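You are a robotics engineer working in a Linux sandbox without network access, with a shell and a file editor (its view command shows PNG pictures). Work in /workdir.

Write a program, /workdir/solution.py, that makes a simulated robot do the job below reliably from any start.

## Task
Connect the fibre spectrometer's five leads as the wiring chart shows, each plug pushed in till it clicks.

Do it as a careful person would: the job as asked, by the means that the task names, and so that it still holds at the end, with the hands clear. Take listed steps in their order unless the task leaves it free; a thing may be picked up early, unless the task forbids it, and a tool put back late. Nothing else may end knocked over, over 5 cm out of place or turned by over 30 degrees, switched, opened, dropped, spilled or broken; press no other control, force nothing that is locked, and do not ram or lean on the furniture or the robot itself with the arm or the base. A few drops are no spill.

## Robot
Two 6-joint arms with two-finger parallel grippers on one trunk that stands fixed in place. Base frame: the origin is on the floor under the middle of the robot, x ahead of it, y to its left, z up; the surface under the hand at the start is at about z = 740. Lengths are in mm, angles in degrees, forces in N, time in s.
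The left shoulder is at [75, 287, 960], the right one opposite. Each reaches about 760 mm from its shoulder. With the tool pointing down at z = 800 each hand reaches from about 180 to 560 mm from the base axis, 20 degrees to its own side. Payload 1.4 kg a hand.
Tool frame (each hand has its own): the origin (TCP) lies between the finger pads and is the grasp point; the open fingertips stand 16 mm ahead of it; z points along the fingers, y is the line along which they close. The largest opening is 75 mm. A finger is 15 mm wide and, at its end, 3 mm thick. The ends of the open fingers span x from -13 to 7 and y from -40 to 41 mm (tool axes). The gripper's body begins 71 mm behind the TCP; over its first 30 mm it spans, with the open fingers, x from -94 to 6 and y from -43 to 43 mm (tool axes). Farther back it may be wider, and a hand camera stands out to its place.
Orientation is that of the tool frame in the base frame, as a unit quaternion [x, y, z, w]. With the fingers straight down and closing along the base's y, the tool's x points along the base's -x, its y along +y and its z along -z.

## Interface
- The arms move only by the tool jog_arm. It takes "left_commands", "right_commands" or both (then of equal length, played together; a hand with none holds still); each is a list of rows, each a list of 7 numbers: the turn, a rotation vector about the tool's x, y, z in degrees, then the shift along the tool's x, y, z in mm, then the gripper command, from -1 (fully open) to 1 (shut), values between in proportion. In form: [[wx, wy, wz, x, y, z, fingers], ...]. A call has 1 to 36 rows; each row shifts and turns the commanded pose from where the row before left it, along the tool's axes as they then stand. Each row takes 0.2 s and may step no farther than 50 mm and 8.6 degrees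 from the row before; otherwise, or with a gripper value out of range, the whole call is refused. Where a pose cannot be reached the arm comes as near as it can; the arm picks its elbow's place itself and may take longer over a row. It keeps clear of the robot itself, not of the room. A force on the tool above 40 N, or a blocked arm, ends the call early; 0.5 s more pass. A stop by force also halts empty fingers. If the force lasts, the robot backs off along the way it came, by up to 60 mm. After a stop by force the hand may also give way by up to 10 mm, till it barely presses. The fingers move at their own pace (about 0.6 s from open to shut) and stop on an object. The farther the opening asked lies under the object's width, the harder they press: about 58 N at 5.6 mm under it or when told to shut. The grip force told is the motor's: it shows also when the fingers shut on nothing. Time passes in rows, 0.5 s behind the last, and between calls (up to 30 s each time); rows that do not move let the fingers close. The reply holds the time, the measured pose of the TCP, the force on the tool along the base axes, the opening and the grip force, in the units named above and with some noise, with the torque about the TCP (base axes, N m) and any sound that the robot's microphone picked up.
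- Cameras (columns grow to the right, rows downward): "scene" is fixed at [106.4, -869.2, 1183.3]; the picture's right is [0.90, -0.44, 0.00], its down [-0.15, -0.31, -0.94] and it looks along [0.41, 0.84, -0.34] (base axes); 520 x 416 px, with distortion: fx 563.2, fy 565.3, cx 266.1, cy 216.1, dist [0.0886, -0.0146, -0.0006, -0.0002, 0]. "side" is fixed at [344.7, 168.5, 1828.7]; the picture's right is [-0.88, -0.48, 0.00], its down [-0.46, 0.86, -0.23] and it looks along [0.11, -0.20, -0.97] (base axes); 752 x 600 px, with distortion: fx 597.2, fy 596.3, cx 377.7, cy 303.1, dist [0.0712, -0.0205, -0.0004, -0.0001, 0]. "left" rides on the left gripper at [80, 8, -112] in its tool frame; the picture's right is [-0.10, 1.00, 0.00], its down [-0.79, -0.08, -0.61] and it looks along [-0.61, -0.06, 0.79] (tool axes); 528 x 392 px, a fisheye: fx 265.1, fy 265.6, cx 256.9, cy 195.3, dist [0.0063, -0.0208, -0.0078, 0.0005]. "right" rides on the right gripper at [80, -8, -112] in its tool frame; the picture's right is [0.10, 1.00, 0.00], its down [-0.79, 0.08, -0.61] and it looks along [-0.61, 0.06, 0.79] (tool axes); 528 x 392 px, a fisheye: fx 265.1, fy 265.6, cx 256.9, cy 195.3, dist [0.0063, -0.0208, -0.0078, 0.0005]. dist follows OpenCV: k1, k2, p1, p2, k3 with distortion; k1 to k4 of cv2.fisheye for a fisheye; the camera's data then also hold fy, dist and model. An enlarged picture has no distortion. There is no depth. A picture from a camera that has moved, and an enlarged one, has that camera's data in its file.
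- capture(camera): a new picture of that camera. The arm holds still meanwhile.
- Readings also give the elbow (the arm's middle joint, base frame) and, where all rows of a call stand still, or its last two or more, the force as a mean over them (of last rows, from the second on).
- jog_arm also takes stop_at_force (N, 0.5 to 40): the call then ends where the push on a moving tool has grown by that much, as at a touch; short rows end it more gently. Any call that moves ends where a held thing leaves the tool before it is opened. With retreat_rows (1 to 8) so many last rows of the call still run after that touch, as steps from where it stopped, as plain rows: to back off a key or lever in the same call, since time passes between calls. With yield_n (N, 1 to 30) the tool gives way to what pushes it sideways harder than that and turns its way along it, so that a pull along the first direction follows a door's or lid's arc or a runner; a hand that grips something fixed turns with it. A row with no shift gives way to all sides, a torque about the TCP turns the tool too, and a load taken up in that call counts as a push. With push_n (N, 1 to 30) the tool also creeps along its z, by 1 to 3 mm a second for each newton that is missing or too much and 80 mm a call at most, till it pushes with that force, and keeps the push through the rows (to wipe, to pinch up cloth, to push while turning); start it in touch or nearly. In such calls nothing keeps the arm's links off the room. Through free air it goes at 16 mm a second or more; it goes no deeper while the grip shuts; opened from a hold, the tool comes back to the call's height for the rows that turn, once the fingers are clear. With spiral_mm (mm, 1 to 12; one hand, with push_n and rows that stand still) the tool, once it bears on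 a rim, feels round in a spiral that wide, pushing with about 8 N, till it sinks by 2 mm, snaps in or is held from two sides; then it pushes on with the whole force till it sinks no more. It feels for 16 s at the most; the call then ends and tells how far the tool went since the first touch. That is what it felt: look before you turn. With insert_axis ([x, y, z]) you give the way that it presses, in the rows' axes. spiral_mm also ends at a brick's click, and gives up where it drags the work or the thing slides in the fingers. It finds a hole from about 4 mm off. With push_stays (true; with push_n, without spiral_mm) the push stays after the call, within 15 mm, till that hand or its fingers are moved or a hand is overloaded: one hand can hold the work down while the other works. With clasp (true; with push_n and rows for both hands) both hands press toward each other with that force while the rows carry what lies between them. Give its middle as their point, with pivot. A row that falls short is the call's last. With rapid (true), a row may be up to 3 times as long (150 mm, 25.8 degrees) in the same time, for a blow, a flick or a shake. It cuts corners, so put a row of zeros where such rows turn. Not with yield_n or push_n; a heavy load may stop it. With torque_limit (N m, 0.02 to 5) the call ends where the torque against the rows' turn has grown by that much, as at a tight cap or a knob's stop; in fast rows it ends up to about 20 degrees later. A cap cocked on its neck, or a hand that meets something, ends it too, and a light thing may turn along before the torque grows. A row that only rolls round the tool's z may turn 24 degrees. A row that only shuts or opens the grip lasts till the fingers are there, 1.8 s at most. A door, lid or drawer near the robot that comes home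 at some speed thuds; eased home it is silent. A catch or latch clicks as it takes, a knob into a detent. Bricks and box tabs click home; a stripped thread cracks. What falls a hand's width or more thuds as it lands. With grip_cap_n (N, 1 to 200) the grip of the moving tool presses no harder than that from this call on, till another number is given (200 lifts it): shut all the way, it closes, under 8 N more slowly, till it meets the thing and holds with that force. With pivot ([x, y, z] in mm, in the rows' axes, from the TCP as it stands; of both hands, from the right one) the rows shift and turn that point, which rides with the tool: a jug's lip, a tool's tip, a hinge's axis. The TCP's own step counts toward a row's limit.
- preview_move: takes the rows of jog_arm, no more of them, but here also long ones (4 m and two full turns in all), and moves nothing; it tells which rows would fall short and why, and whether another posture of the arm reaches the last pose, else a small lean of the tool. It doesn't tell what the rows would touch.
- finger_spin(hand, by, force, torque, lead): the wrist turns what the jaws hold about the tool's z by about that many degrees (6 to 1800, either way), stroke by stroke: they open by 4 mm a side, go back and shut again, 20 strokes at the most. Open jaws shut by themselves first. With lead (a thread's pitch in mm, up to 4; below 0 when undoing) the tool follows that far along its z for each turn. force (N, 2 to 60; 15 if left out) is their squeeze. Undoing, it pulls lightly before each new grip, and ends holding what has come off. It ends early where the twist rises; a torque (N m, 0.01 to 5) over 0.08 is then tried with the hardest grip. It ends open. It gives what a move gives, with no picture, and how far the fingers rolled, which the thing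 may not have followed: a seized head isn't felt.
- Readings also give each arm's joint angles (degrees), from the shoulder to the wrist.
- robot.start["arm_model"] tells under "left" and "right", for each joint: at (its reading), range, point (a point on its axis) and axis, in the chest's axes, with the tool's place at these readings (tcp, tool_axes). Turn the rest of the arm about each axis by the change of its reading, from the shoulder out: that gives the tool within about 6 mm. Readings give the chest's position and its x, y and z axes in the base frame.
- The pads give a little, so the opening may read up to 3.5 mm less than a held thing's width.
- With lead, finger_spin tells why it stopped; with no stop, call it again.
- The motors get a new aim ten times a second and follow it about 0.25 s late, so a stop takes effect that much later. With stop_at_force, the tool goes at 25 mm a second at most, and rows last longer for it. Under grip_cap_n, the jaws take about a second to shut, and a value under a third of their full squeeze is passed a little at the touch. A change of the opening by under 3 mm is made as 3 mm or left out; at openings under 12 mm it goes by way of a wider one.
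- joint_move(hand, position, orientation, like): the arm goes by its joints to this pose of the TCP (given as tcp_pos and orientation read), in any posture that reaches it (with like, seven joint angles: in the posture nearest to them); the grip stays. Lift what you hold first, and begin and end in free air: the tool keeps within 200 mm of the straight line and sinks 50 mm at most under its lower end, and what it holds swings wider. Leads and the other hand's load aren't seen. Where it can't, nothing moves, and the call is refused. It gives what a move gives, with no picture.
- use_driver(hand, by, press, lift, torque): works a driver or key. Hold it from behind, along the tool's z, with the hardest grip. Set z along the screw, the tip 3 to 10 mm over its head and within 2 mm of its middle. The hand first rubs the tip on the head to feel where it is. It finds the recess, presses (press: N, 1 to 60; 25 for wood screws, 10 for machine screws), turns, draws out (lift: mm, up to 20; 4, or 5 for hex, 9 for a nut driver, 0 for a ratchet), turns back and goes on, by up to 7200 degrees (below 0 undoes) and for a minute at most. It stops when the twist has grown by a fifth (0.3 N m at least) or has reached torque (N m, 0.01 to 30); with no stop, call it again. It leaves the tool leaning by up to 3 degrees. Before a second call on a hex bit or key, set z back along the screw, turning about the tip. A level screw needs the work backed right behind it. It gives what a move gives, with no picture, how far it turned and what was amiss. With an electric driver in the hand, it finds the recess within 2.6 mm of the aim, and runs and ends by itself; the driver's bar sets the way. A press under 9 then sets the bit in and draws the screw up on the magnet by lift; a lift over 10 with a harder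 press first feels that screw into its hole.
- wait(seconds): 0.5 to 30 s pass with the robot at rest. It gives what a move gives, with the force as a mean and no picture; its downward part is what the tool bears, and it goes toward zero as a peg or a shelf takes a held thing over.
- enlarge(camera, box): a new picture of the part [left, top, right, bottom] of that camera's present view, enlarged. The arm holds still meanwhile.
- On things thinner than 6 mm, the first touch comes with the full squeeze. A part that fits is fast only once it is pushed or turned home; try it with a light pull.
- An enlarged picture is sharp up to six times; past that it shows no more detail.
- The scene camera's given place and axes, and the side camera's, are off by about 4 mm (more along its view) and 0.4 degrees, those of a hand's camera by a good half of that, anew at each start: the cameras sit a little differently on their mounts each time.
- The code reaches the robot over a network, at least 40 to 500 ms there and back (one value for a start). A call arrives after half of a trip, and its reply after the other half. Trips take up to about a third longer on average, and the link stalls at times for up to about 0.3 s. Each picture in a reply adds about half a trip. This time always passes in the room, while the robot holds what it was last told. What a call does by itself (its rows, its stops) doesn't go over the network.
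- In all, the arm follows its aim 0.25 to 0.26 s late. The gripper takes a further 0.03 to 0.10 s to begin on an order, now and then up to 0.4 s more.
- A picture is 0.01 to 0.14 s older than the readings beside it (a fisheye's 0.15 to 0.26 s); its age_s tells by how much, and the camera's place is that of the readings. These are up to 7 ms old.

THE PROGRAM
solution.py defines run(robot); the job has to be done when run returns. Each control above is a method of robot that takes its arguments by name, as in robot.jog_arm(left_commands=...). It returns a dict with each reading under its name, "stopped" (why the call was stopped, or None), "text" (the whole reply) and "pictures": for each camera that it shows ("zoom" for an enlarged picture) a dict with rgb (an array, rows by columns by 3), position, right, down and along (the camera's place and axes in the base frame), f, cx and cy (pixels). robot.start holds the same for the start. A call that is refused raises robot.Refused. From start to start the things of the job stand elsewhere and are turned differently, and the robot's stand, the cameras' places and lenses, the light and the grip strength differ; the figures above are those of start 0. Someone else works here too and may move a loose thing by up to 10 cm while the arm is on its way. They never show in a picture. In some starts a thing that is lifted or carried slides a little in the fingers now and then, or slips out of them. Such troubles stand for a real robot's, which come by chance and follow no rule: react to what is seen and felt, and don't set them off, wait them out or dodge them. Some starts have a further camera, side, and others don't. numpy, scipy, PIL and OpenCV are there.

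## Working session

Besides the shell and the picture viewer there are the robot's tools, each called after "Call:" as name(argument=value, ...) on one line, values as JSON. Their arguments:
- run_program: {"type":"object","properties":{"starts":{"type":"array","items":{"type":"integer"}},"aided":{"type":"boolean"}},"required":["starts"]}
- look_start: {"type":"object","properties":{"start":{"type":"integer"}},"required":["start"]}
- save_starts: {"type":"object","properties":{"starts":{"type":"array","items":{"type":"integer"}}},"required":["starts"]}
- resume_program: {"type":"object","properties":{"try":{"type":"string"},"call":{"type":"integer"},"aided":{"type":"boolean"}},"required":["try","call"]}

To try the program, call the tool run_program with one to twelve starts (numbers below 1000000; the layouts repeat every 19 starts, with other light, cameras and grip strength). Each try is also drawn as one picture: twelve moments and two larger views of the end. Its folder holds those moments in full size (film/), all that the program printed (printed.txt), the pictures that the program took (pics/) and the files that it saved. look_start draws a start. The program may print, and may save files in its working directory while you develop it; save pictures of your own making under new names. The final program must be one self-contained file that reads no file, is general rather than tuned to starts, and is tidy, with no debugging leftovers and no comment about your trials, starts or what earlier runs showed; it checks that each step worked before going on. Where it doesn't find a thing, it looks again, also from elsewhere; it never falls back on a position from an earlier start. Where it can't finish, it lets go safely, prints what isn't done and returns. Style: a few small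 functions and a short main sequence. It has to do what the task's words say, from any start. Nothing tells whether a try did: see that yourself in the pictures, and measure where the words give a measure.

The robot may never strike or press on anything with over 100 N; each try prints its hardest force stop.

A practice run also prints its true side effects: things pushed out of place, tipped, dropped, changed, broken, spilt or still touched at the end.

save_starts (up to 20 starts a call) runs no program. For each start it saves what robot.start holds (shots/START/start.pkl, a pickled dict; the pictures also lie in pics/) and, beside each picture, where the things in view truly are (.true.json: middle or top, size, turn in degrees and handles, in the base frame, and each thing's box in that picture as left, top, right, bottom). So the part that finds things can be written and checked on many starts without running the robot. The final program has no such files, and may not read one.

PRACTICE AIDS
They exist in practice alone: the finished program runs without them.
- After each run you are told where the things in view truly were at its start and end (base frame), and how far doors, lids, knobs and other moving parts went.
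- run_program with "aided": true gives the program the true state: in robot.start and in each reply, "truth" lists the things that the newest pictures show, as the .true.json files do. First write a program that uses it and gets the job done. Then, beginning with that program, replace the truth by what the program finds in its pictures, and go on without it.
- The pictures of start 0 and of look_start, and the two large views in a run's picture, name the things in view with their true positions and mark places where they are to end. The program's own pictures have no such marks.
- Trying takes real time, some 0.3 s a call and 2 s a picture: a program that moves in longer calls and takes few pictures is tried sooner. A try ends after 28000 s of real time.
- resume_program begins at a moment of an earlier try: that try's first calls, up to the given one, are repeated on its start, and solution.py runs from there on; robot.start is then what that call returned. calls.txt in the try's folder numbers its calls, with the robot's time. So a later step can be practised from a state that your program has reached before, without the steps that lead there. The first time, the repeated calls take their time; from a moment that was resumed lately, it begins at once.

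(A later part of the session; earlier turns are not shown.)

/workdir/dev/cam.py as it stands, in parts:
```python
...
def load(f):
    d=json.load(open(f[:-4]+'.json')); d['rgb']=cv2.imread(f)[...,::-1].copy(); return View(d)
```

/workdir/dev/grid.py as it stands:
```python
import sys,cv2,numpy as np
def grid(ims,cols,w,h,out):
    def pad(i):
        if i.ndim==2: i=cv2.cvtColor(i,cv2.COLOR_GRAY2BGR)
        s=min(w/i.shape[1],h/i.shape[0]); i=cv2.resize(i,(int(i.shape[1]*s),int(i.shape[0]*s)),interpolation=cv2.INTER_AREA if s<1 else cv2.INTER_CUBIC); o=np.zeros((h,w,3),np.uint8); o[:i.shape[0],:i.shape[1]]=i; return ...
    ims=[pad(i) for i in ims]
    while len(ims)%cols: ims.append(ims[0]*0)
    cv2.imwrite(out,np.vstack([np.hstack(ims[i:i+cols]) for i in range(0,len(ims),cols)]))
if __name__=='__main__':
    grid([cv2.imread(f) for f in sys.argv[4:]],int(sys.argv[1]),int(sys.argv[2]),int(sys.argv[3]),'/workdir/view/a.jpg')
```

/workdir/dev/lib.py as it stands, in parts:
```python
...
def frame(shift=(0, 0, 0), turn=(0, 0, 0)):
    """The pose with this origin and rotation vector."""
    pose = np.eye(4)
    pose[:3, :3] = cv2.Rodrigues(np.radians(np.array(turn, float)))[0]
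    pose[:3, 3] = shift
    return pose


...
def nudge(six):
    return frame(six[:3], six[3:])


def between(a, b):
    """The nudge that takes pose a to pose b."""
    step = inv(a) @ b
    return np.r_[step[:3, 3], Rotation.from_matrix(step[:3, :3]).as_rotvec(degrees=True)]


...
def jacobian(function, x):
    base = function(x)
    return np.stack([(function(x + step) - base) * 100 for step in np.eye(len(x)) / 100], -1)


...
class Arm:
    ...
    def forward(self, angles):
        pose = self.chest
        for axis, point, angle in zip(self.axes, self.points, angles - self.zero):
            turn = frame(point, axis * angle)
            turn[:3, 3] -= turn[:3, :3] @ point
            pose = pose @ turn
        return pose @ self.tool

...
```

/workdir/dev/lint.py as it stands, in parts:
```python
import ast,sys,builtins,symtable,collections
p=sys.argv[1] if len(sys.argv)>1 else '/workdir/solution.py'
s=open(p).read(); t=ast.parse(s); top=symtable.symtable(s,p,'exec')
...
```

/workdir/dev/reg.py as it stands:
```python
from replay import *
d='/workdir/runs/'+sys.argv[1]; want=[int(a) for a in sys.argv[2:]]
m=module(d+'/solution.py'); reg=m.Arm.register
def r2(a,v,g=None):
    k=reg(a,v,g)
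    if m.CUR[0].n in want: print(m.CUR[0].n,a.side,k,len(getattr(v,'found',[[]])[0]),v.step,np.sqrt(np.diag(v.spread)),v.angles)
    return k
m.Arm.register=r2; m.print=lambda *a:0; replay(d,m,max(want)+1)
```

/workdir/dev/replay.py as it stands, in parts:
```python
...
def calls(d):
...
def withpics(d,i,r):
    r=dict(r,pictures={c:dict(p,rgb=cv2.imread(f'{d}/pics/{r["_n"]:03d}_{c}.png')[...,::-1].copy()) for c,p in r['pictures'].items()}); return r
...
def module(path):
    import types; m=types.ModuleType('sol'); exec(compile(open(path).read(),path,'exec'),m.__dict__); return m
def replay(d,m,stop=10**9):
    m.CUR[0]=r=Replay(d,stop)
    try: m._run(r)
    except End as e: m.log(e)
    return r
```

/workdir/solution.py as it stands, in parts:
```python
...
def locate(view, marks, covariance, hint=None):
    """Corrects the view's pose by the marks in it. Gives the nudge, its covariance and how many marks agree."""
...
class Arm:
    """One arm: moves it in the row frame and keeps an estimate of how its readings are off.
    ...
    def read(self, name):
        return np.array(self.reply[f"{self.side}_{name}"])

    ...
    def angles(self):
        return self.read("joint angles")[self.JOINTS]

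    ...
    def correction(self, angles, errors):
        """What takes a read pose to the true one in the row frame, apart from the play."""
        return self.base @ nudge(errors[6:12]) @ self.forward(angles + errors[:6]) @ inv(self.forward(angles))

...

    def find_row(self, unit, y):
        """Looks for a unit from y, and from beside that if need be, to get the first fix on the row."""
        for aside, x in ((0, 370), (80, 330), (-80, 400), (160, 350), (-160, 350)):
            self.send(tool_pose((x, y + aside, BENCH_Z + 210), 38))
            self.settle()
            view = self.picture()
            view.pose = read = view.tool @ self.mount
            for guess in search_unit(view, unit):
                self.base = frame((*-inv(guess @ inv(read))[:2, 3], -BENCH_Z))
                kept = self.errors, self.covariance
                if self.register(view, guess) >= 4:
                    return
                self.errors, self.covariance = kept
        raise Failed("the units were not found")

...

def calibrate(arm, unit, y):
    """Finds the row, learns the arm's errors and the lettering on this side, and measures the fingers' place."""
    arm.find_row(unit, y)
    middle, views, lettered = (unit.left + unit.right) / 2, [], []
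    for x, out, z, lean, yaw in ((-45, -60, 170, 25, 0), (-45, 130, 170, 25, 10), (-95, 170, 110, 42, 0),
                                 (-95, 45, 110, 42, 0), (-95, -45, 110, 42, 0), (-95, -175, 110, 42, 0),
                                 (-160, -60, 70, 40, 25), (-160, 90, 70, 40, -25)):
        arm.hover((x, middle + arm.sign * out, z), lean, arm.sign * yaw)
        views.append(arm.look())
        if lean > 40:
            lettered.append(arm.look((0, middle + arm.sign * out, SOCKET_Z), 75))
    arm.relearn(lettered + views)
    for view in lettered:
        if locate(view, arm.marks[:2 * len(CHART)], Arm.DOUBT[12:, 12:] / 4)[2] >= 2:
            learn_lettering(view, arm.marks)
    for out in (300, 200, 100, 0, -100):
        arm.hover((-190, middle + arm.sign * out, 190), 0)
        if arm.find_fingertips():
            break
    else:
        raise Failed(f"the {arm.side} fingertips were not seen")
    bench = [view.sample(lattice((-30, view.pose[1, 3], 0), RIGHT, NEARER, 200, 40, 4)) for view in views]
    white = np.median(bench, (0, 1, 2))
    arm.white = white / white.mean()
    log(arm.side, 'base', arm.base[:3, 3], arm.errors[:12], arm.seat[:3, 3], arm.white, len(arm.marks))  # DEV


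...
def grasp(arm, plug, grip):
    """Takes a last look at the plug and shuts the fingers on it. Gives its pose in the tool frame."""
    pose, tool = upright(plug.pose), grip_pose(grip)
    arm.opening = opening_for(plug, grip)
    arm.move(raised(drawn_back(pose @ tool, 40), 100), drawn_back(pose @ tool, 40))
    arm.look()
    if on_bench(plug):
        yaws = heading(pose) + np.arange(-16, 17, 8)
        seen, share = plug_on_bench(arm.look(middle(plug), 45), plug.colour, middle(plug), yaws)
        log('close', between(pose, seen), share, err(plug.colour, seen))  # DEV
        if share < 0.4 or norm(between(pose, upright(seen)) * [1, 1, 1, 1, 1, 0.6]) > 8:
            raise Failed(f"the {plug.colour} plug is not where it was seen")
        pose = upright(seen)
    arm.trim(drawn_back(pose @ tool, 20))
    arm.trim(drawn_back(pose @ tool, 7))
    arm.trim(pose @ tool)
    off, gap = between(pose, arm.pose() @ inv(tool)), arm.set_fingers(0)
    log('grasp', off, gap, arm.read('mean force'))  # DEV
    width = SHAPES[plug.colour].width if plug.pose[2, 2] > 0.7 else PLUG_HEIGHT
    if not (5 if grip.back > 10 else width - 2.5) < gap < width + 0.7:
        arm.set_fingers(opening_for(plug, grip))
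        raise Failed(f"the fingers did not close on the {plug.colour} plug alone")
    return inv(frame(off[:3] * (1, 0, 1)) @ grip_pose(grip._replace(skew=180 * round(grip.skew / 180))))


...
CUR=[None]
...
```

```bash
cd /workdir && python3 dev/brief.py 015_start1 015_start3 015_start10 | sed -E 's/( k-?[0-9.]+\/[0-9.]+){5,}/ kk/g; s/( k-){3,}/ k--/g' | cut -c1-260; cd dev; cat > reach.py <<'E'
from replay import *
for d in sys.argv[1:]:
  c=calls('/workdir/runs/'+d)
  for n,(name,k,r) in enumerate(c):
    for l in r['text'].splitlines():
        if 'reach' in l or 'stopped' in l: s=l.split()[0] if 'reach' in l else 'left' if 'left' in l else 'right'; print(d,n,s,l[55:200],r[s+'_joint angles'],r[s+'_tcp_pos'])
E
python3 reach.py 015_start{1,3,4,7,10,15}
```

```text
015_start1
95 r blue (-59,-394,13) G46,0,0 FIBRE c(1,0,-0 1.0) h(-1,0.4,-0 0.7) !snap F12@0.2(-10,-3) k-0.3/1.0
136 r red (-44,-488,-16) G46,0,0 DATA c(1,-0,0 1.0) h(-0,0.5,-0 0.8) F24@0.3(-28,9) k0.1/1.0
181 r red (-14,-410,-0) G60,-3,0 DATA F27@-0.4(-34,8) k0.0/0.9
219 r red (-70,-581,-16) G46,0,0 DATA c(2,-0,-0 1.0) h(-2,0.1,0 0.8) !snap F15@-0.7(-10,-3) k-1.0/1.0
268 l orange (-67,-164,-6) G46,0,0 IN c(2,-0,-0 0.8) h(-0,0.6,-1 0.5) !snap F21@2.4(-22,3) k0.2/1.0
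316 l green (-147,-215,-22) G46,0,0 SYNC c(2,0,1 0.9) h(0,-0.2,-1 0.5) !snap F12@2.8(-13,0) k0.5/0.9
360 l blue (-79,-300,12) G46,0,0 OUT c(2,-0,-0 0.8) h(-1,1.1,-1 0.6) !snap F18@0.4(-17,2) k-1.4/1.0
405 l black (-38,174,-173) G30,0,180 SHIFT c(2,-0,-0 0.8)
428 l black (-50,267,32) G46,0,0 OUT c(1,0,0 0.9) h(1,-0.2,-1 0.5) !snap F18@0.7(-17,0) k1.1/0.7
473 l orange (-56,-68,-6) G46,0,0 LIGHT c(2,-0,-0 0.8) h(-0,0.0,-1 0.6) !snap F15@2.2(-20,3) k0.0/1.0
517 l green (-178,-314,-65) G46,0,0 SHUTTER c(2,-2,-0 0.7) h(5,0.2,1 0.7) !snap F18@0.8(-16,1) kk [710 real 1025.35 cpu 62.6]
015_start3
94 r red (-41,-542,-14) G46,0,0 DATA c(2,-0,-0 1.0) h(-0,-0.4,-1 0.7) !snap F24@2.4(-16,-5) k0.4/1.0
147 r blue (-131,-398,-17) G46,0,0 FIBRE c(1,1,-0 1.0) h(0,-0.5,-0 0.7) !snap F9@1.0(-11,1) k-0.7/1.0
187 r red (-12,-450,-17) G46,4,0 DATA c(1,-0,0 1.0) h(0,0.4,-0 0.7) !snap F15@1.1(-19,6) k-0.1/1.0
235 l green (-144,-143,25) G46,0,0 SHUTTER c(1,0,0 1.0) h(1,0.2,0 0.8) !snap F15@-0.5(-12,0) k-0.7/1.0
279 l blue (-98,-292,-40) G46,0,0 OUT c(9,-8,-1 0.8) [289 FAILED the blue plug is not where it was seen]
295 l green (-81,-236,7) G46,0,0 SYNC c(1,0,0 1.0) h(0,0.5,-0 0.7) !snap F9@0.3(-12,3) k-0.9/1.0
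336 r blue (-78,-351,-76) G34,0,0 OUT c(2,0,0 1.0) h(-1,0.6,10 0.7) !snap F21@0.9(-24,4) k0.1/1.0
385 l orange (-168,28,162) G30,0,180 SHIFT c(1,0,-0 0.8)
403 l orange (-103,3,-70) G46,0,0 LIGHT c(8,-7,-1 0.9) [413 FAILED the orange plug is not where it was seen]
417 l black (-150,129,12) G46,0,0 OUT c(2,1,0 1.0) h(1,0.7,-1 0.7) !snap F15@3.8(-13,2) k1.6/0.7
461 l orange (-105,2,-58) G46,4,0 LIGHT c(6,-6,-0 0.8) [470 FAILED the orange plug is not where it was seen]
475 l orange (-105,2,-58) G40,0,0 LIGHT c(5,-6,-0 0.9) h(2,-0.1,-1 0.6) !snap F21@2.5(-23,2) k0.2/1.0 k-2.4/0.1 k- k-2.4/0.1 k-
574 l black (-177,223,-147) G30,0,180 SHIFT c(-1,-2,-1 0.8)
591 l black (-96,171,50) G46,0,0 POWER c(3,-1,-2 1.0) h(3,0.9,-1 0.7) !snap F15@2.8(-16,1) k1.4/0.8 k-
665 l orange (-199,-66,-101) G40,0,0 IN c(11,-8,0 0.8) [673 FAILED the orange plug is not where it was seen]
677 l orange (-200,-66,-101) G46,0,-10 IN c(15,-11,1 0.5) [685 FAILED the left arm could not finish a move]
689 l orange (-199,-66,-99) G46,0,0 IN c(10,-9,-2 1.0) [697 FAILED the orange plug is not where it was seen]
701 l orange (-200,-66,-101) G46,4,0 IN c(14,-9,-1 0.8) [709 FAILED the orange plug is not where it was seen]
713 l orange (-200,-66,-101) G40,0,0 IN c(13,-8,0 0.8) [721 FAILED the orange plug is not where it was seen] [722 real 1237.44 cpu 58.61]
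015_start10
106 r red (-120,-512,6) G46,0,0 DATA c(1,-0,-0 1.0) h(-1,-0.7,0 0.7) !snap F12@-0.3(-11,0) k-0.7/1.0
151 r blue (-93,-345,-35) G46,0,0 FIBRE c(2,1,-0 0.9) h(-1,0.5,-0 0.7) !snap F15@0.7(-13,-2) k0.1/0.9
195 l black (-97,192,37) G46,0,0 OUT c(2,-0,1 0.8) h(-0,-0.6,-1 0.7) !snap F12@1.7(-11,-1) k1.4/0.8
242 l green (-7,-100,-20) G46,8,20 SHUTTER c(-1,-0,1 0.9) h(4,0.0,-0 0.6) !snap F18@-0.3(-13,-1) k-0.4/1.0
288 l orange (-88,-6,16) G46,0,0 IN c(2,0,-0 0.9) h(0,0.4,-1 0.7) !snap F18@2.4(-18,3) k0.2/1.0
335 l orange (-111,81,36) G46,0,0 LIGHT c(1,0,-0 1.0) h(1,-0.5,-0 0.7) !snap F15@2.4(-18,5) k0.2/1.0
378 l black (-37,116,37) G46,0,0 POWER c(3,-0,0 0.7) h(-0,0.7,-1 0.7) !snap F21@2.5(-20,1) k1.6/0.8
426 r red (-130,-416,-175) G30,0,180 SHIFT c(0,-0,0 0.9)
443 r red (-111,-464,53) G46,0,0 DATA c(0,0,0 1.0) h(1,0.3,0 0.8) !snap F21@0.3(-14,-4) k-0.1/1.0
490 r blue (-38,-268,-26) G30,0,0 SHIFT c(1,-1,-0 0.9)
507 r green (-40,-191,-20) G46,0,0 SYNC c(1,0,-0 1.0) h(0,0.9,-0 0.8) !snap F15@0.6(-16,4) k0.1/1.0
550 r blue (-109,-278,2) G46,0,0 OUT c(2,0,-0 1.0) h(-0,-0.3,-0 0.7) !snap F15@1.9(-17,-0) kk k-- kk
700 r blue (-14,-205,0) G60,-3,0 OUT F24@0.4(-34,10) kk !None stopped in row 6 (right hand): the arm was blocked; the [760 FAILED the right arm could not finish a move] kk !None stopped in row 6 (right hand): the arm was blocked; the [788 FAILED the right arm 
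015_start3 682 left n: row 1 (row 1: joint 6 at its end (1 is at the shoulder); short by 12.0 mm and 1.0 degrees) [0.9, 38.0, 0.0, 106.3, 55.4, 48.1, -117.9] [377.1, 212.5, 787.0]
015_start10 760 right  commanded pose is now the measured one [24.0, 48.8, 0.0, 65.4, 48.6, 101.7, 17.3] [523.1, -117.0, 847.1]
015_start10 788 right  commanded pose is now the measured one [23.6, 49.1, 0.0, 64.0, 50.2, 100.7, 17.1] [522.8, -117.5, 850.1]
015_start15 27 left n: row 3 (row 3: the arm would meet the robot's body; short by 8.0 mm and 1.0 degrees) [62.6, 32.0, 0.0, 102.1, 30.7, 129.5, 73.2] [320.7, -43.6, 832.1]
```

```bash
cd /workdir && awk -F'[][ ]' '($2>=590 && $2<=792)' runs/015_start10/log.txt | grep -v " F \|seen" | sed 's/  */ /g' | cut -c1-75 | tail -42 | head -36 | awk '{printf "%s; ", $0}' | sed -E 's/ [0-9]+s\]/]/g; s/check [a-z]+ ?[a-z]* //g' | cut -c1-2200; cd dev; echo; python3 - <<'E'
from replay import *
c=calls('/workdir/runs/015_start10')
for n in range(752,762):
    name,k,r=c[n]; print(n,name,[(a[0],len(v)) for a,v in k.items() if 'comm' in a],r.get('right_tcp_pos'),r.get('right_ft_force'),r.get('left_tcp_pos'))
c=calls('/workdir/runs/015_start1')
print([(n,r.get('heard')) for n,(name,k,r) in enumerate(c) if 'heard' in r['text']])
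E
python3 reg.py 015_start3 285 286 287 288 409 410 466 467 669 670 | sed 's/  */ /g'
```

```text
[594] OUT [ 1.29 -0.06 -0.01 -1.9 -0.26 -0.05] 0.83; [599] POWER [ 1.41 0.04 0.01 -1.09 -0.26 -0.13] 0.7; [603] LIGHT [-0.05 0.08 0.01 0.76 0.01 -0.06] 1.0; [607] SHUTTER [-0.51 0.15 -0. 0.33 0.2 0.57] 0.99; [612] IN [-0.32 -0.26 -0. 0.19 0.02 -0.07] 0.98; [618] OUT [3. 0. 0. 0. 0. 0.] 0; [622] OUT [1.5 0. 0. 0. 0. 0. ] 0; [628] OUT [-12.19 0.1 -0. 0.14 0. -0.49] 0; [632] SYNC [ 0.06 -0.69 0.01 -0.16 0.05 0.08] 0.96; [636] FIBRE [-0.06 0.15 0.01 0.25 -0.07 -0.04] 0.97; [640] DATA [-0.1 0.22 0.04 0.02 -0.21 0.23] 0.95; [644] DATA [-0.79 0.19 -0.05 0. -0.18 0.94] 0.96; [650] OUT [-14.15 -0.83 -0. 0.41 -0.05 -0.53] 0.22; [695] OUT [ 0.32 0.5 -0.03 0.48 0.22 0.35] 1.0; [700] STEP right blue [ -13.68 -204.58 40.02] 0.35 Grip(lean=60, back=; [707] grasp [ 0.54 -0.87 0.38 -0.05 0.21 -0.27] 12.2 [-1.06 -0.02 0.58; [726] eased [-1.81 0.54 0.64]; [732] OUT [ 0.07 0.59 -0.03 0.16 0.06 0.4 ] 1.0; [737] OUT [-0.7 -0. -0.06 -0.61 0.23 0.02] 0.63; [741] POWER [-0.17 -0.01 -0.05 -1.75 0.25 -0.26] 0.; [745] LIGHT [-0.1 0.11 0.02 0.88 0.03 0.05] 0.99; [749] SHUTTER [-0.49 0.15 -0.02 0.19 0.2 0.51] 0.89; [753] IN [-0.4 -0.16 0.01 0.22 -0.11 0.09] 0.94; [759] OUT [ 0.15 0.46 -0.08 -0.21 0.33 0.02] 0.94; [760] !! None stopped in row 6 (right hand): the arm was blocked; the ; [760] FAILED the right arm could not finish a move; [765] OUT [-0.61 -0.09 -0.06 -2.2 0.26 -0.05] 0.82; [769] POWER [-0.13 -0.03 -0.06 -2.01 0.27 -0.23] 0.; [773] LIGHT [-0.11 0.12 0.02 0.94 0.03 0.05] 0.93; [777] SHUTTER [-0.55 0.12 -0.02 -0.21 0.18 0.41] 0.; [781] IN [-0.38 -0.14 0. -0.1 -0.06 0.04] 0.84; [787] OUT [ 0.1 0.36 -0.07 -0.29 0.27 0.03] 0.99; [788] !! None stopped in row 6 (right hand): the arm was blocked; the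 ; [788] FAILED the right arm could not finish a move; 

752 capture [] None None None
753 enlarge [] None None None
754 jog_arm [('l', 20)] [299.4, -478.4, 972.9] [-0.4, 0.6, -0.2] [299.4, 481.4, 969.6]
755 jog_arm [('r', 20)] [516.8, -26.5, 838.1] [4.0, 2.7, -1.9] [299.5, 481.4, 969.7]
756 wait [] [521.8, -23.6, 844.9] [4.4, 2.8, -0.5] [299.5, 481.5, 969.7]
757 wait [] [522.0, -23.4, 844.9] [2.8, 2.5, -1.1] [299.5, 481.5, 969.7]
758 capture [] None None None
759 enlarge [] None None None
760 jog_arm [('r', 6)] [523.1, -117.0, 847.1] [-1.3, 0.7, -0.3] [299.5, 481.5, 969.7]
761 jog_arm [('r', 17)] [300.2, -480.9, 971.5] [-0.8, 0.2, -0.5] [299.6, 481.4, 969.7]
[(124, 'snap'), (250, 'snap'), (303, 'snap'), (345, 'snap'), (393, 'snap'), (461, 'snap'), (504, 'snap'), (550, 'snap')]
287 left 46 46 [-0.34 0.78 0.39 -0.28 0.25 0.26] [0.53 1.08 0.27 0.18 0.07 0.03] [40.3 52.1 37. 81.9 97.4 39.3]
288 left 0 0 [0. 0. 0. 0. 0. 0.] [0.53 1.08 0.27 0.18 0.07 0.03] [40.3 52.1 37. 81.9 97.4 39.3]
669 left 0 0 [0. 0. 0. 0. 0. 0.] [1.19 1.19 1.02 0.25 0.25 0.26] [ 3.8 29.8 118.2 38.6 51. -100.2]
```

```bash
cd /workdir/dev && python3 show.py 015_start10 4 330 617 618 621 622 627 628 758 759 >/dev/null; python3 reg.py 015_start10 617 618 621 622 627 628 758 759 | sed 's/  */ /g'; python3 - <<'E'
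from replay import *
c=calls('/workdir/runs/015_start10')
for n in list(range(613,627))+[783,784,785,788]:
    name,k,r=c[n]
    if 'clock' in r: print(n,name,r['clock'],[(a[0],len(v)) for a,v in k.items() if 'comm' in a],r.get('right_tcp_pos'),r.get('right_ft_force'),r['right_joint angles'])
print(c[760][2]['clock'],c[757][2]['clock'],np.round(c[760][1]['right_commands'],1).tolist())
E
```

```text
617 right 41 43 [-2.1 2.94 -4.03 -0.95 0.59 0.78] [0.26 0.54 0.14 0.15 0.05 0.02] [ 33.1 69.2 26.1 70.2 103.4 25.6]
618 right 0 0 [0. 0. 0. 0. 0. 0.] [0.27 0.54 0.14 0.15 0.05 0.02] [ 33.1 69.2 26.1 70.2 103.4 25.6]
621 right 0 0 [0. 0. 0. 0. 0. 0.] [0.71 0.82 0.6 0.19 0.15 0.15] [ 36.2 71.7 23.1 71.8 105.5 28.6]
622 right 0 0 [0. 0. 0. 0. 0. 0.] [0.71 0.82 0.6 0.19 0.15 0.15] [ 36.2 71.7 23.1 71.8 105.5 28.6]
627 right 0 0 [0. 0. 0. 0. 0. 0.] [0.98 1.03 0.84 0.23 0.21 0.21] [ 30.6 60.7 43.2 61.9 103.1 23.8]
628 right 0 0 [0. 0. 0. 0. 0. 0.] [0.98 1.03 0.84 0.23 0.21 0.21] [ 30.6 60.7 43.2 61.9 103.1 23.8]
758 right 0 0 [0. 0. 0. 0. 0. 0.] [1.19 1.22 1.04 0.26 0.25 0.25] [ 33.1 70.2 24.9 70.7 103.8 25.8]
759 right 6 6 [-3.42 0.61 -3.01 -0.05 0.3 0.6 ] [0.7 0.68 0.69 0.2 0.2 0.14] [ 33.1 70.2 24.9 70.7 103.8 25.8]
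613 jog_arm 685.7 [('l', 20)] [298.3, -479.3, 972.8] [-0.1, 0.7, -0.5] [-40.5, -5.1, 0.0, 111.4, 53.8, 74.6, -37.7]
614 jog_arm 690.3 [('r', 20)] [519.3, -23.9, 846.4] [3.4, 2.6, -0.6] [33.1, 69.4, 0.0, 26.1, 70.7, 103.4, 25.6]
615 wait 691.4 [] [521.2, -22.8, 848.9] [3.2, 2.7, -0.7] [33.1, 69.2, 0.0, 26.1, 70.3, 103.4, 25.6]
616 wait 692.5 [] [521.5, -22.6, 849.0] [3.4, 1.8, 0.2] [33.1, 69.2, 0.0, 26.1, 70.2, 103.4, 25.6]
619 jog_arm 694.2 [('r', 3)] [508.4, -2.2, 840.4] [2.7, 2.3, -0.5] [36.2, 71.7, 0.0, 23.1, 71.9, 105.5, 28.6]
620 wait 695.3 [] [508.5, -2.1, 840.5] [3.3, 2.5, -0.3] [36.2, 71.7, 0.0, 23.1, 71.8, 105.5, 28.6]
623 jog_arm 697.0 [('r', 4)] [521.6, -50.5, 846.8] [-4.4, -3.1, -0.8] [30.6, 60.5, 0.0, 43.5, 61.2, 103.1, 23.8]
624 wait 698.1 [] [518.6, -52.3, 844.7] [-4.0, -2.6, -0.4] [30.6, 60.7, 0.0, 43.5, 61.9, 103.1, 23.8]
625 wait 699.2 [] [519.8, -51.6, 845.9] [-3.9, -2.3, -0.6] [30.6, 60.7, 0.0, 43.3, 61.9, 103.1, 23.8]
626 wait 700.3 [] [519.8, -51.5, 846.0] [-3.8, -2.5, -0.1] [30.6, 60.7, 0.0, 43.2, 61.9, 103.1, 23.8]
783 jog_arm 898.9 [('r', 20)] [518.7, -25.5, 846.5] [3.7, 2.4, -0.6] [33.0, 69.5, 0.0, 25.8, 71.3, 103.2, 25.9]
784 wait 900.0 [] [522.0, -23.4, 850.2] [2.9, 3.3, 0.2] [33.0, 69.1, 0.0, 25.8, 70.5, 103.2, 25.9]
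785 wait 901.1 [] [522.3, -23.2, 850.2] [3.3, 2.4, -0.6] [33.0, 69.1, 0.0, 25.8, 70.4, 103.2, 25.9]
788 jog_arm 903.8 [('r', 6)] [522.8, -117.5, 850.1] [-1.7, -0.2, -0.8] [23.6, 49.1, 0.0, 64.0, 50.2, 100.7, 17.1]
868.5 865.7 [[0.0, 0.3, -0.0, 3.5, -23.5, 1.7, 0.4], [0.0, 0.3, -0.0, 3.5, -23.5, 1.7, 0.4], [0.0, 0.3, -0.0, 3.5, -23.5, 1.8, 0.4], [0.0, 0.3, -0.0, 3.5, -23.5, 1.8, 0.4], [0.0, 0.0, 0.0, 0.0, 0.0, 0.0, 0.4], [0.0, 0.0, 0.0, 0.0, 0.0, 0.0, 0.4]]
```

View /workdir/view/a.jpg

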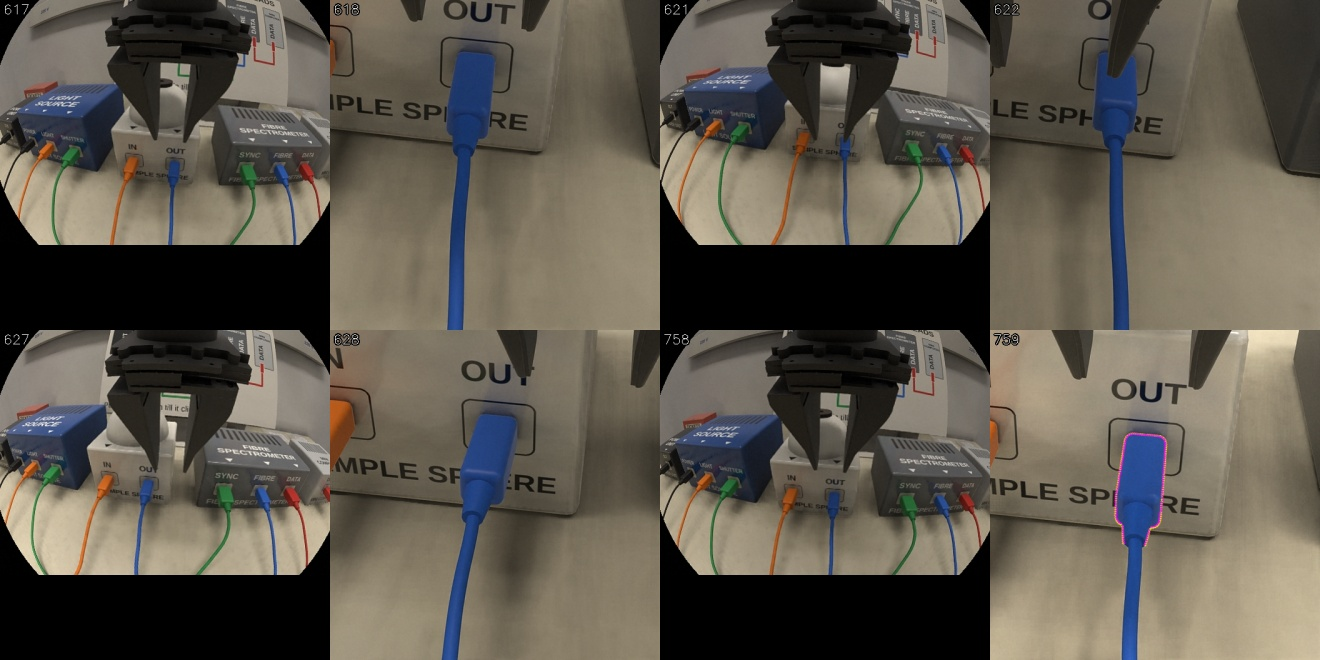

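```bash
cd /workdir/dev && python3 - <<'E'
from replay import *
c=calls('/workdir/runs/015_start10')
for n in (617,618,621,622,627,628,758,759,786,787):
    name,k,r=c[n]; p=list(r['pictures'].values())[0]; print(n,name,k.get('box'),p['position'],p['along'],p.get('age_s'),round(p['f']),p['cx'],p['cy'],r['_n'])
E
ls /workdir/runs/015_start10/pics | wc -l; python3 show.py 015_start10 2 660 617 618 >/dev/null
```

```text
617 capture None [410.  -33.6 929.5] [ 0.8294  0.0801 -0.5528] 0.216 265 256.9 195.3 668
618 enlarge [188, 56, 308, 176] [409.5 -33.8 928.8] [ 0.827   0.0783 -0.5567] 0.23 1012 303.6 601.3 669
621 capture None [396.1 -10.8 920.3] [ 0.8344  0.0616 -0.5477] 0.213 265 256.9 195.3 672
622 enlarge [161, 75, 281, 195] [396.1 -10.8 920.3] [ 0.8344  0.0616 -0.5477] 0.224 1033 424.6 528.9 673
627 capture None [408.8 -60.4 928.1] [ 0.8245  0.0629 -0.5624] 0.235 265 256.9 195.3 678
628 enlarge [227, 67, 347, 187] [408.8 -60.4 928.1] [ 0.8245  0.0629 -0.5624] 0.232 1021 129.5 560.1 679
758 capture None [410.5 -33.1 926. ] [ 0.829   0.0708 -0.5547] 0.236 265 256.9 195.3 813
759 enlarge [190, 67, 310, 187] [410.5 -33.1 925.9] [ 0.8289  0.0707 -0.5548] 0.234 1042 294.9 560.2 814
786 capture None [410.3 -33.7 931.2] [ 0.8298  0.0766 -0.5528] 0.209 265 256.9 195.3 842
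787 enlarge [189, 61, 309, 181] [410.3 -34.1 930.6] [ 0.8285  0.076  -0.5548] 0.207 1027 299.3 583.4 843
644
```

View /workdir/view/a.jpg

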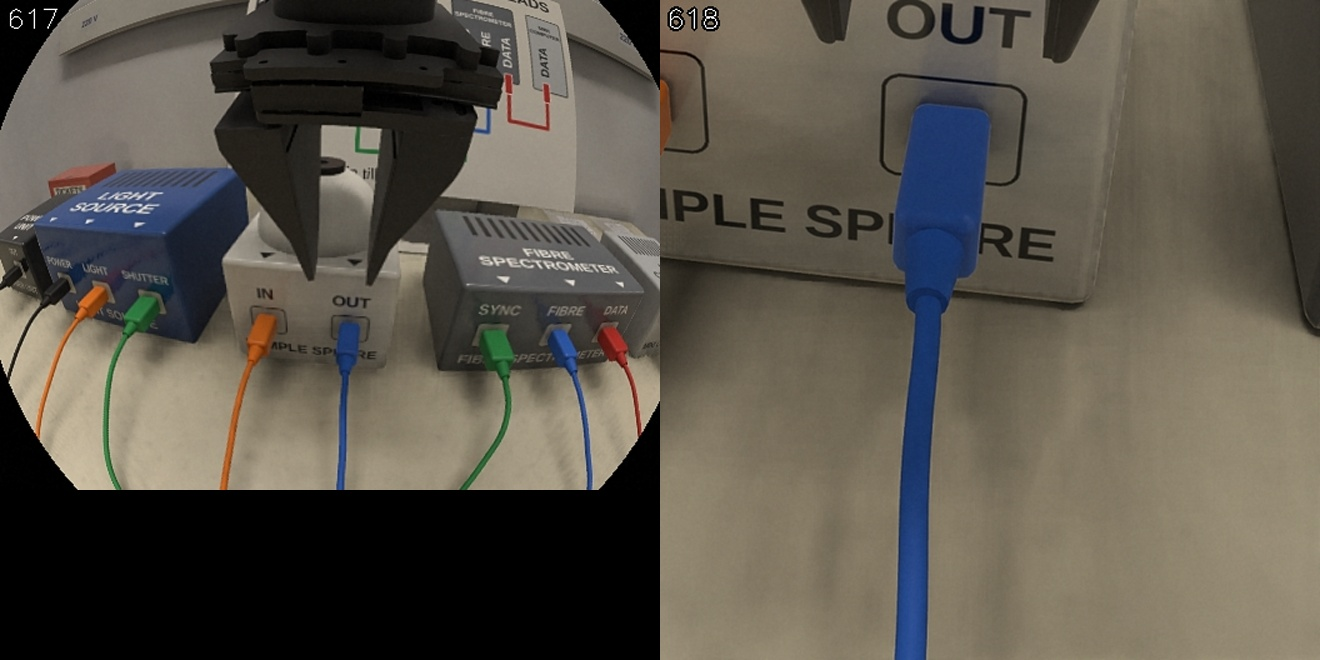

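```bash
cd /workdir/dev && cat > reg2.py <<'E'
from replay import *
import copy
d='/workdir/runs/'+sys.argv[1]; lim=float(sys.argv[2])
m=module(d+'/solution.py'); reg=m.Arm.register; OUT=[]
def r2(a,v,g=None):
    n=m.CUR[0].n; who=sys._getframe(2).f_code.co_name
    if who in('find_row',) or sys._getframe(1).f_code.co_name!='look': return reg(a,v,g)
    w=copy.copy(v); w.pose=a.correction(v.angles,a.errors)@v.tool@a.mount
    step,spread,k2=m.locate(w,a.marks,np.diag([8,8,8,2,2,2.])**2)
    k=reg(a,v,g)
    OUT.append(dict(n=n,side=a.side,who=who,zoom=v.fisheye is None,k=k,k2=k2,step=step,spread=spread,q=v.angles,pose=w.pose,tool=v.tool,mount=a.mount,force=a.read('mean force'),found=getattr(w,'found',None)))
    if m.norm(step*[1,1,1,3,3,3])>lim and k2>=4 and who!='calibrate': print(n,a.side[0],who,'zw'[v.fisheye is not None],k,k2,step.round(1),v.angles.round())
    return k
m.Arm.register=r2; m.print=lambda *a:0; replay(d,m); pickle.dump(OUT,open(d+'/reg.pkl','wb'))
E
(python3 reg2.py 015_start10 5.5 > /tmp/a.txt & python3 reg2.py 015_start3 5.5 > /tmp/b.txt; wait); sed 's/  */ /g' /tmp/a.txt | tail -32; echo; sed 's/  */ /g' /tmp/b.txt | tail -22
```

```text
525 r line_up z 5 5 [ 1.7 -5.2 -2.7 -1.6 -0. -0.1] [ 27. 40. 106. -5. 110. 15.]
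546 r check z 2 7 [ 0.8 -3.7 -4.6 -1. 0.2 -0.3] [ 24. 49. 65. 51. 100. 17.]
617 r check w 41 41 [-2.1 1.6 -4.3 -1.3 0.6 0.8] [ 33. 69. 26. 70. 103. 26.]
621 r check w 0 40 [ -5.6 -10.5 -7.7 0.5 -0.2 -0.2] [ 36. 72. 23. 72. 106. 29.]
649 r check w 0 42 [-3.3 -5.8 -4.2 0.5 0.1 -0.1] [ 33. 68. 30. 69. 103. 26.]
650 r check z 0 6 [-3.4 -6.6 -6. 0.2 0. -0.1] [ 33. 68. 30. 69. 103. 26.]
694 r check w 32 38 [-3. -4.3 -3.1 0.3 0.1 -0.1] [ 33. 66. 32. 67. 104. 25.]
695 r check z 7 7 [-2.9 -4.6 -4.6 0. 0.1 -0. ] [ 33. 66. 32. 67. 104. 25.]
758 r check w 0 40 [-1.9 3.9 -4.2 -2. 0.7 1.1] [ 33. 70. 25. 71. 104. 26.]
759 r check z 6 6 [-3.5 -2.9 -7.1 -1.2 0.3 0.5] [ 33. 70. 25. 71. 104. 26.]
786 r check w 0 40 [-1.7 2.9 -3.9 -1.7 0.6 0.8] [ 33. 69. 26. 70. 103. 26.]
787 r check z 7 7 [-3.6 -3.8 -6.7 -0.8 0.2 0.3] [ 33. 69. 26. 70. 103. 26.]
817 r check w 0 42 [-5.4 -9. -7.2 0.4 0. -0.1] [ 33. 70. 24. 71. 103. 26.]
829 r check z 3 7 [ 0. -3.4 -3.7 -0.8 -0. -0.1] [ 24. 49. 63. 51. 101. 17.]

238 l grasp w 40 40 [-5.1 -2.7 0.7 -0.3 0.5 0. ] [ 48. 33. 117. 14. 132. 67.]
282 l grasp w 1 26 [ 1.9 -4.7 -1.9 -0.3 1. 0.4] [ 42. 38. 114. -17. 91. 2.]
313 l line_up z 6 6 [ 3.3 -6.5 -2.6 -1.2 -0.9 0. ] [ 45. 57. 72. 15. 120. 35.]
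331 l check z 6 9 [ 2.3 -4. -2.8 -0.9 -0.3 0. ] [ 43. 63. 38. 58. 108. 39.]
339 r grasp w 10 10 [ 5. 0.3 -1.4 0.1 -0.3 0.6] [ 33. 64. 50. 80. 121. 112.]
406 l grasp w 0 23 [ 5.1 -3.5 -5.8 -0.2 0.4 0.3] [-10. 33. 116. 20. 46. -75.]
464 l grasp w 0 20 [ 4. -2.5 -3. -0.1 0.3 0.1] [ -9. 28. 128. 3. 49. -59.]
478 l grasp w 0 21 [ 4. -1.8 -3.4 -0. 0.5 -0.1] [ -5. 27. 124. 8. 56. -56.]
664 l survey w 12 13 [-4.7 0.6 -0.7 -0.9 0.9 -0. ] [20. 24. 84. 72. 89. 19.]
676 l survey w 11 12 [-4.6 0.2 -1.6 -0.8 0.9 0.1] [20. 24. 85. 72. 90. 20.]
688 l survey w 12 12 [-4.9 -0.2 -1.8 -0.8 1. 0.1] [20. 24. 85. 72. 90. 20.]
```

```bash
cd /workdir/dev && (python3 reg2.py 015_start1 99; python3 reg2.py 015_start4 99) & (cd /workdir/dev; python3 reg2.py 015_start7 99); wait; cd /workdir/dev; cat > model.py <<'E'
from replay import *
import lib as m
from lib import *
def run_one(d,side,show=False):
    c=calls('/workdir/runs/'+d); class_=type('R',(),{}); R=class_(); R.start=withpics('/workdir/runs/'+d,0,c[0][2])
    a=Arm(R,side,[]); O=[o for o in pickle.load(open(f'/workdir/runs/{d}/reg.pkl','rb')) if o['side']==side and not o['zoom'] and o['k2']>=10 and o['q'][2]>48]
    base=O[0]['pose']@inv(O[0]['tool']@a.mount); base=frame((*base[:2,3],-740))
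    def cam(o,p):
        q=o['q']; s1,s2,s3=np.radians(np.cumsum(q[1:4]))
        dq=p[:6]+p[18:24]*(q-[0,30,110,20,90,0])/57.3
        arm=[np.sin(s1),np.sin(s2),np.sin(s3)]
        dq[1]+=p[24]*(1.6*arm[0]+arm[1]+.4*arm[2]); dq[2]+=p[25]*(arm[1]+.4*arm[2]); dq[3]+=p[26]*arm[2]
        return base@nudge(p[6:12])@a.forward(q+dq)@inv(a.forward(q))@o['tool']@nudge(p[12:18])@a.mount
    p=np.zeros(27); res=lambda p:np.array([between(o['pose'],cam(o,p)) for o in O])
    W=[inv(o['spread']+np.diag([.7,.7,.7,.15,.15,.15])**2) for o in O]
    b=[1.5,1.5,1.5,3,3,3,60,60,8,.7,1,3]; e=1e-4
    opts={'now':b+[e]*15,'mountT':b+[3]*3+[e]*12,'mount':b+[3]*3+[.5]*3+[e]*9,'gain':b+[e]*6+[1]*6+[e]*3,'sag':b+[e]*12+[1]*3,'mount+sag':b+[3]*3+[.5]*3+[e]*6+[1]*3,'all':b+[3]*3+[.5]*3+[1]*9}
    def solve(J,r,s,p,idx):
        P=np.diag(1/np.square(s)); return -np.linalg.solve(P+sum(J[i].T@W[i]@J[i] for i in idx),P@p+sum(J[i].T@W[i]@r[i] for i in idx))
    for _ in range(3):
        r=res(p); J=jacobian(res,p); p=p+solve(J,r,opts['now'],p,range(len(O)))
    r=res(p); J=jacobian(res,p); out=[]
    for k,s in opts.items():
        pe=np.array([r[i]+J[i]@solve(J,r,s,p,range(i)) for i in range(8,len(O))]); t=norm(pe[:,:3],axis=1)
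        out.append(f'{k} {np.sqrt((t**2).mean()):.1f}/{t.max():.1f}/{np.sqrt((pe[:,3:]**2).sum(1).mean()):.2f}')
    print(d[4:],side[0],len(O),*out); pa=p+solve(J,r,opts['all'],p,range(len(O))); print('    ',pa[12:].round(1), 'fk',np.std([between(a.forward(o['q']),o['tool']) for o in O],0).round(1))
for d in sys.argv[1:]:
    for s in('left','right'): run_one(d,s)
E
python3 model.py 015_start{1,3,4,7,10} | sed 's/  */ /g'
```

```text
start1 l 54 now 1.3/4.7/0.30 mountT 1.3/4.6/0.29 mount 1.3/4.5/0.27 gain 1.2/4.5/0.29 sag 1.3/4.5/0.29 mount+sag 1.3/4.2/0.26 all 1.2/4.2/0.26
 [ 2.6 2. 0.1 0.2 0.4 -0. -0. -0. 0. -0. -0.4 -0.1 0.1 0.1 0.3] fk [0.3 0.3 0.2 0.1 0.1 0.1]
start1 r 25 now 1.9/3.9/0.32 mountT 1.9/3.9/0.31 mount 1.9/3.9/0.31 gain 2.0/4.3/0.37 sag 1.9/4.0/0.34 mount+sag 1.9/4.0/0.32 all 2.0/4.3/0.36
 [ 0.1 1.5 -0.7 0. -0.1 -0.1 -0.2 0. 0.1 0.1 -0.5 -0.2 0.1 0.1 0.6] fk [0.3 0.2 0.2 0.1 0. 0.1]
start3 l 54 now 3.3/7.3/0.52 mountT 2.7/6.0/0.51 mount 2.8/6.1/0.51 gain 3.2/7.6/0.50 sag 3.1/7.5/0.46 mount+sag 2.7/6.1/0.46 all 2.7/6.1/0.46
 [ 2.1 -0.1 -5.9 -0.2 -0.3 -0. -0.2 0.2 0.3 0.1 -0.6 0. 0.1 0.4 0.7] fk [0.3 0.2 0.2 0.1 0.1 0.1]
start3 r 25 now 2.2/4.3/0.38 mountT 2.2/3.8/0.36 mount 2.2/3.6/0.36 gain 2.0/3.3/0.30 sag 1.9/3.4/0.30 mount+sag 2.0/3.4/0.31 all 2.0/3.4/0.30
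 [ 0. 0.6 -2.3 -0.1 0. 0. 0.1 0.1 -0.2 -0.1 -0.2 0.2 -0.2 0.3 0.5] fk [0.2 0.3 0.3 0.1 0.1 0.1]
start4 l 28 now 1.0/2.0/0.16 mountT 1.0/2.0/0.16 mount 1.0/2.0/0.16 gain 1.0/2.1/0.17 sag 1.0/1.9/0.16 mount+sag 1.0/2.2/0.16 all 1.0/2.2/0.16
 [ 0.8 0.7 -0.3 0. -0.2 0. 0.3 0.2 -0.1 -0. -0.2 0.3 -0.1 0. 0.3] fk [0.3 0.2 0.3 0. 0.1 0.1]
start4 r 30 now 1.4/2.6/0.25 mountT 1.3/2.6/0.24 mount 1.2/2.8/0.22 gain 1.4/2.6/0.24 sag 1.4/2.6/0.26 mount+sag 1.2/2.8/0.21 all 1.2/2.7/0.22
 [ 1.9 3.2 1.9 -0.3 0.2 0. 0.1 0.2 0.1 -0. -0. -0.1 0. 0.2 0.2] fk [0.4 0.2 0.3 0.1 0.1 0.1]
start7 l 27 now 1.1/2.5/0.23 mountT 1.1/2.4/0.23 mount 1.1/2.5/0.23 gain 1.1/2.4/0.23 sag 1.0/2.4/0.21 mount+sag 1.0/2.3/0.21 all 1.1/2.3/0.23
 [-1.5 -1. -0.6 0.1 -0. 0. 0. 0.3 -0.1 -0.2 -0.3 0.1 0. 0.1 0.1] fk [0.3 0.3 0.3 0.1 0.1 0. ]
start7 r 32 now 2.0/4.5/0.30 mountT 1.5/3.6/0.30 mount 1.6/3.6/0.28 gain 1.9/4.7/0.29 sag 1.9/4.8/0.30 mount+sag 1.5/3.8/0.27 all 1.6/4.1/0.26
 [-1.9 -0.5 2.9 -0.1 0.1 -0. 0. 0.2 0. 0. -0.6 -0.2 0.1 0.1 0.5] fk [0.3 0.2 0.2 0.1 0.1 0.1]
start10 l 49 now 1.4/4.3/0.26 mountT 1.3/4.5/0.26 mount 1.3/4.3/0.24 gain 1.3/4.2/0.24 sag 1.4/4.1/0.25 mount+sag 1.3/4.1/0.22 all 1.3/4.1/0.22
 [-2.9 0.1 1.5 0.2 -0.1 0. 0.2 0.5 0.1 0.1 -0.2 0.3 0. 0.3 0.6] fk [0.3 0.3 0.2 0.1 0.1 0. ]
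start10 r 44 now 1.7/3.9/0.26 mountT 1.6/3.5/0.26 mount 1.6/3.5/0.26 gain 1.7/3.6/0.25 sag 1.7/3.4/0.24 mount+sag 1.5/3.5/0.26 all 1.5/3.7/0.28
 [ 1. 2.8 2.3 0.1 -0.1 0.1 -0.1 0.5 -0.1 0.2 -0.4 -0. -0.3 0.3 0.9] fk [0.3 0.2 0.2 0. 0.1 0.1]
```

```bash
cd /workdir/dev && sed -e 's/^for d in sys.argv.*//; s/^    for s in(.left.*//' model.py > m3.py && cat >> m3.py <<'E'
    R=res(pa)
    for o,x in list(zip(O,R))[4:]:
        Jq=jacobian(lambda t:between(a.forward(o['q'])@a.mount,a.forward(t)@a.mount),o['q'])
        dq=np.linalg.solve(Jq.T@inv(o['spread']+np.diag([.4]*3+[.05]*3)**2)@Jq+np.eye(6)*2,Jq.T@inv(o['spread']+np.diag([.4]*3+[.05]*3)**2)@x)
        if norm(x[:3])>2.4: print(o['n'],o['who'][:5],o['k2'],(o['pose'][:3,:3]@x[:3]).round(1),dq.round(1),o['q'].round())
run_one('015_start3','left')
E
python3 m3.py | tail -n +3 | sed 's/  */ /g'
```

```text
401 surve 33 [ 1.1 -2.7 1.4] [ 0.4 0.1 -0.3 0.2 0.3 0.3] [ 9. 23. 85. 62. 91. 9.]
411 surve 26 [-0.1 -2.9 1.9] [ 0.4 -0.1 -0.1 0.2 0.3 0.4] [ 0. 22. 86. 62. 90. 0.]
469 surve 26 [ 0.2 -3.8 2.9] [ 0.5 -0. -0.2 0.3 0.4 0.4] [ 1. 22. 86. 62. 90. 1.]
473 surve 32 [ 2.2 -1.2 2. ] [ 0.1 0.2 -0.3 0.2 0.2 0.1] [10. 24. 84. 63. 91. 9.]
573 surve 15 [-1.3 2.2 -1.7] [-0.3 0. 0.1 -0.1 -0.1 -0.2] [-23. 29. 76. 66. 86. -23.]
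590 surve 15 [-1.3 2.8 -2.3] [-0.3 0.1 0.1 -0.2 -0.2 -0.2] [-15. 25. 82. 63. 88. -15.]
660 surve 12 [1.2 2.6 0.4] [-0.2 0.1 0. -0. -0.2 0.1] [ 9. 20. 90. 70. 90. 8.]
664 surve 13 [2.4 4.9 1.3] [-0.4 -0.1 0.1 0.1 -0.4 -0.6] [20. 24. 84. 72. 89. 19.]
673 surve 27 [ 1.1 -2.1 1.2] [ 0.3 0.1 -0.2 0.1 0.2 0.2] [10. 23. 84. 63. 91. 10.]
676 surve 12 [3.2 4.7 0.9] [-0.3 0. 0. -0.1 -0.4 -0.5] [20. 24. 85. 72. 90. 20.]
685 surve 25 [ 1.8 -2.8 1.1] [ 0.3 0.2 -0.3 0.1 0.2 0.3] [13. 24. 83. 63. 92. 13.]
688 surve 12 [3.6 4.9 0.9] [-0.4 0. 0. -0.1 -0.5 -0.5] [20. 24. 85. 72. 90. 20.]
697 surve 32 [ 1.4 -2.1 2. ] [ 0.3 0.1 -0.3 0.3 0.2 0.2] [ 9. 23. 86. 62. 91. 8.]
700 surve 13 [2.1 1.7 2.4] [-0.1 -0.1 -0. 0.1 -0.2 -0.2] [20. 24. 85. 72. 90. 20.]
709 surve 31 [ 1.3 -1.7 1.7] [ 0.2 0.1 -0.2 0.2 0.1 0.1] [ 9. 23. 86. 62. 91. 8.]
712 surve 13 [3. 3.6 1.7] [-0.3 -0. 0. -0. -0.4 -0.4] [20. 24. 86. 71. 89. 20.]
721 surve 32 [ 1.2 -2.6 1.2] [ 0.3 0.2 -0.3 0.2 0.3 0.3] [11. 24. 85. 62. 91. 10.]
```

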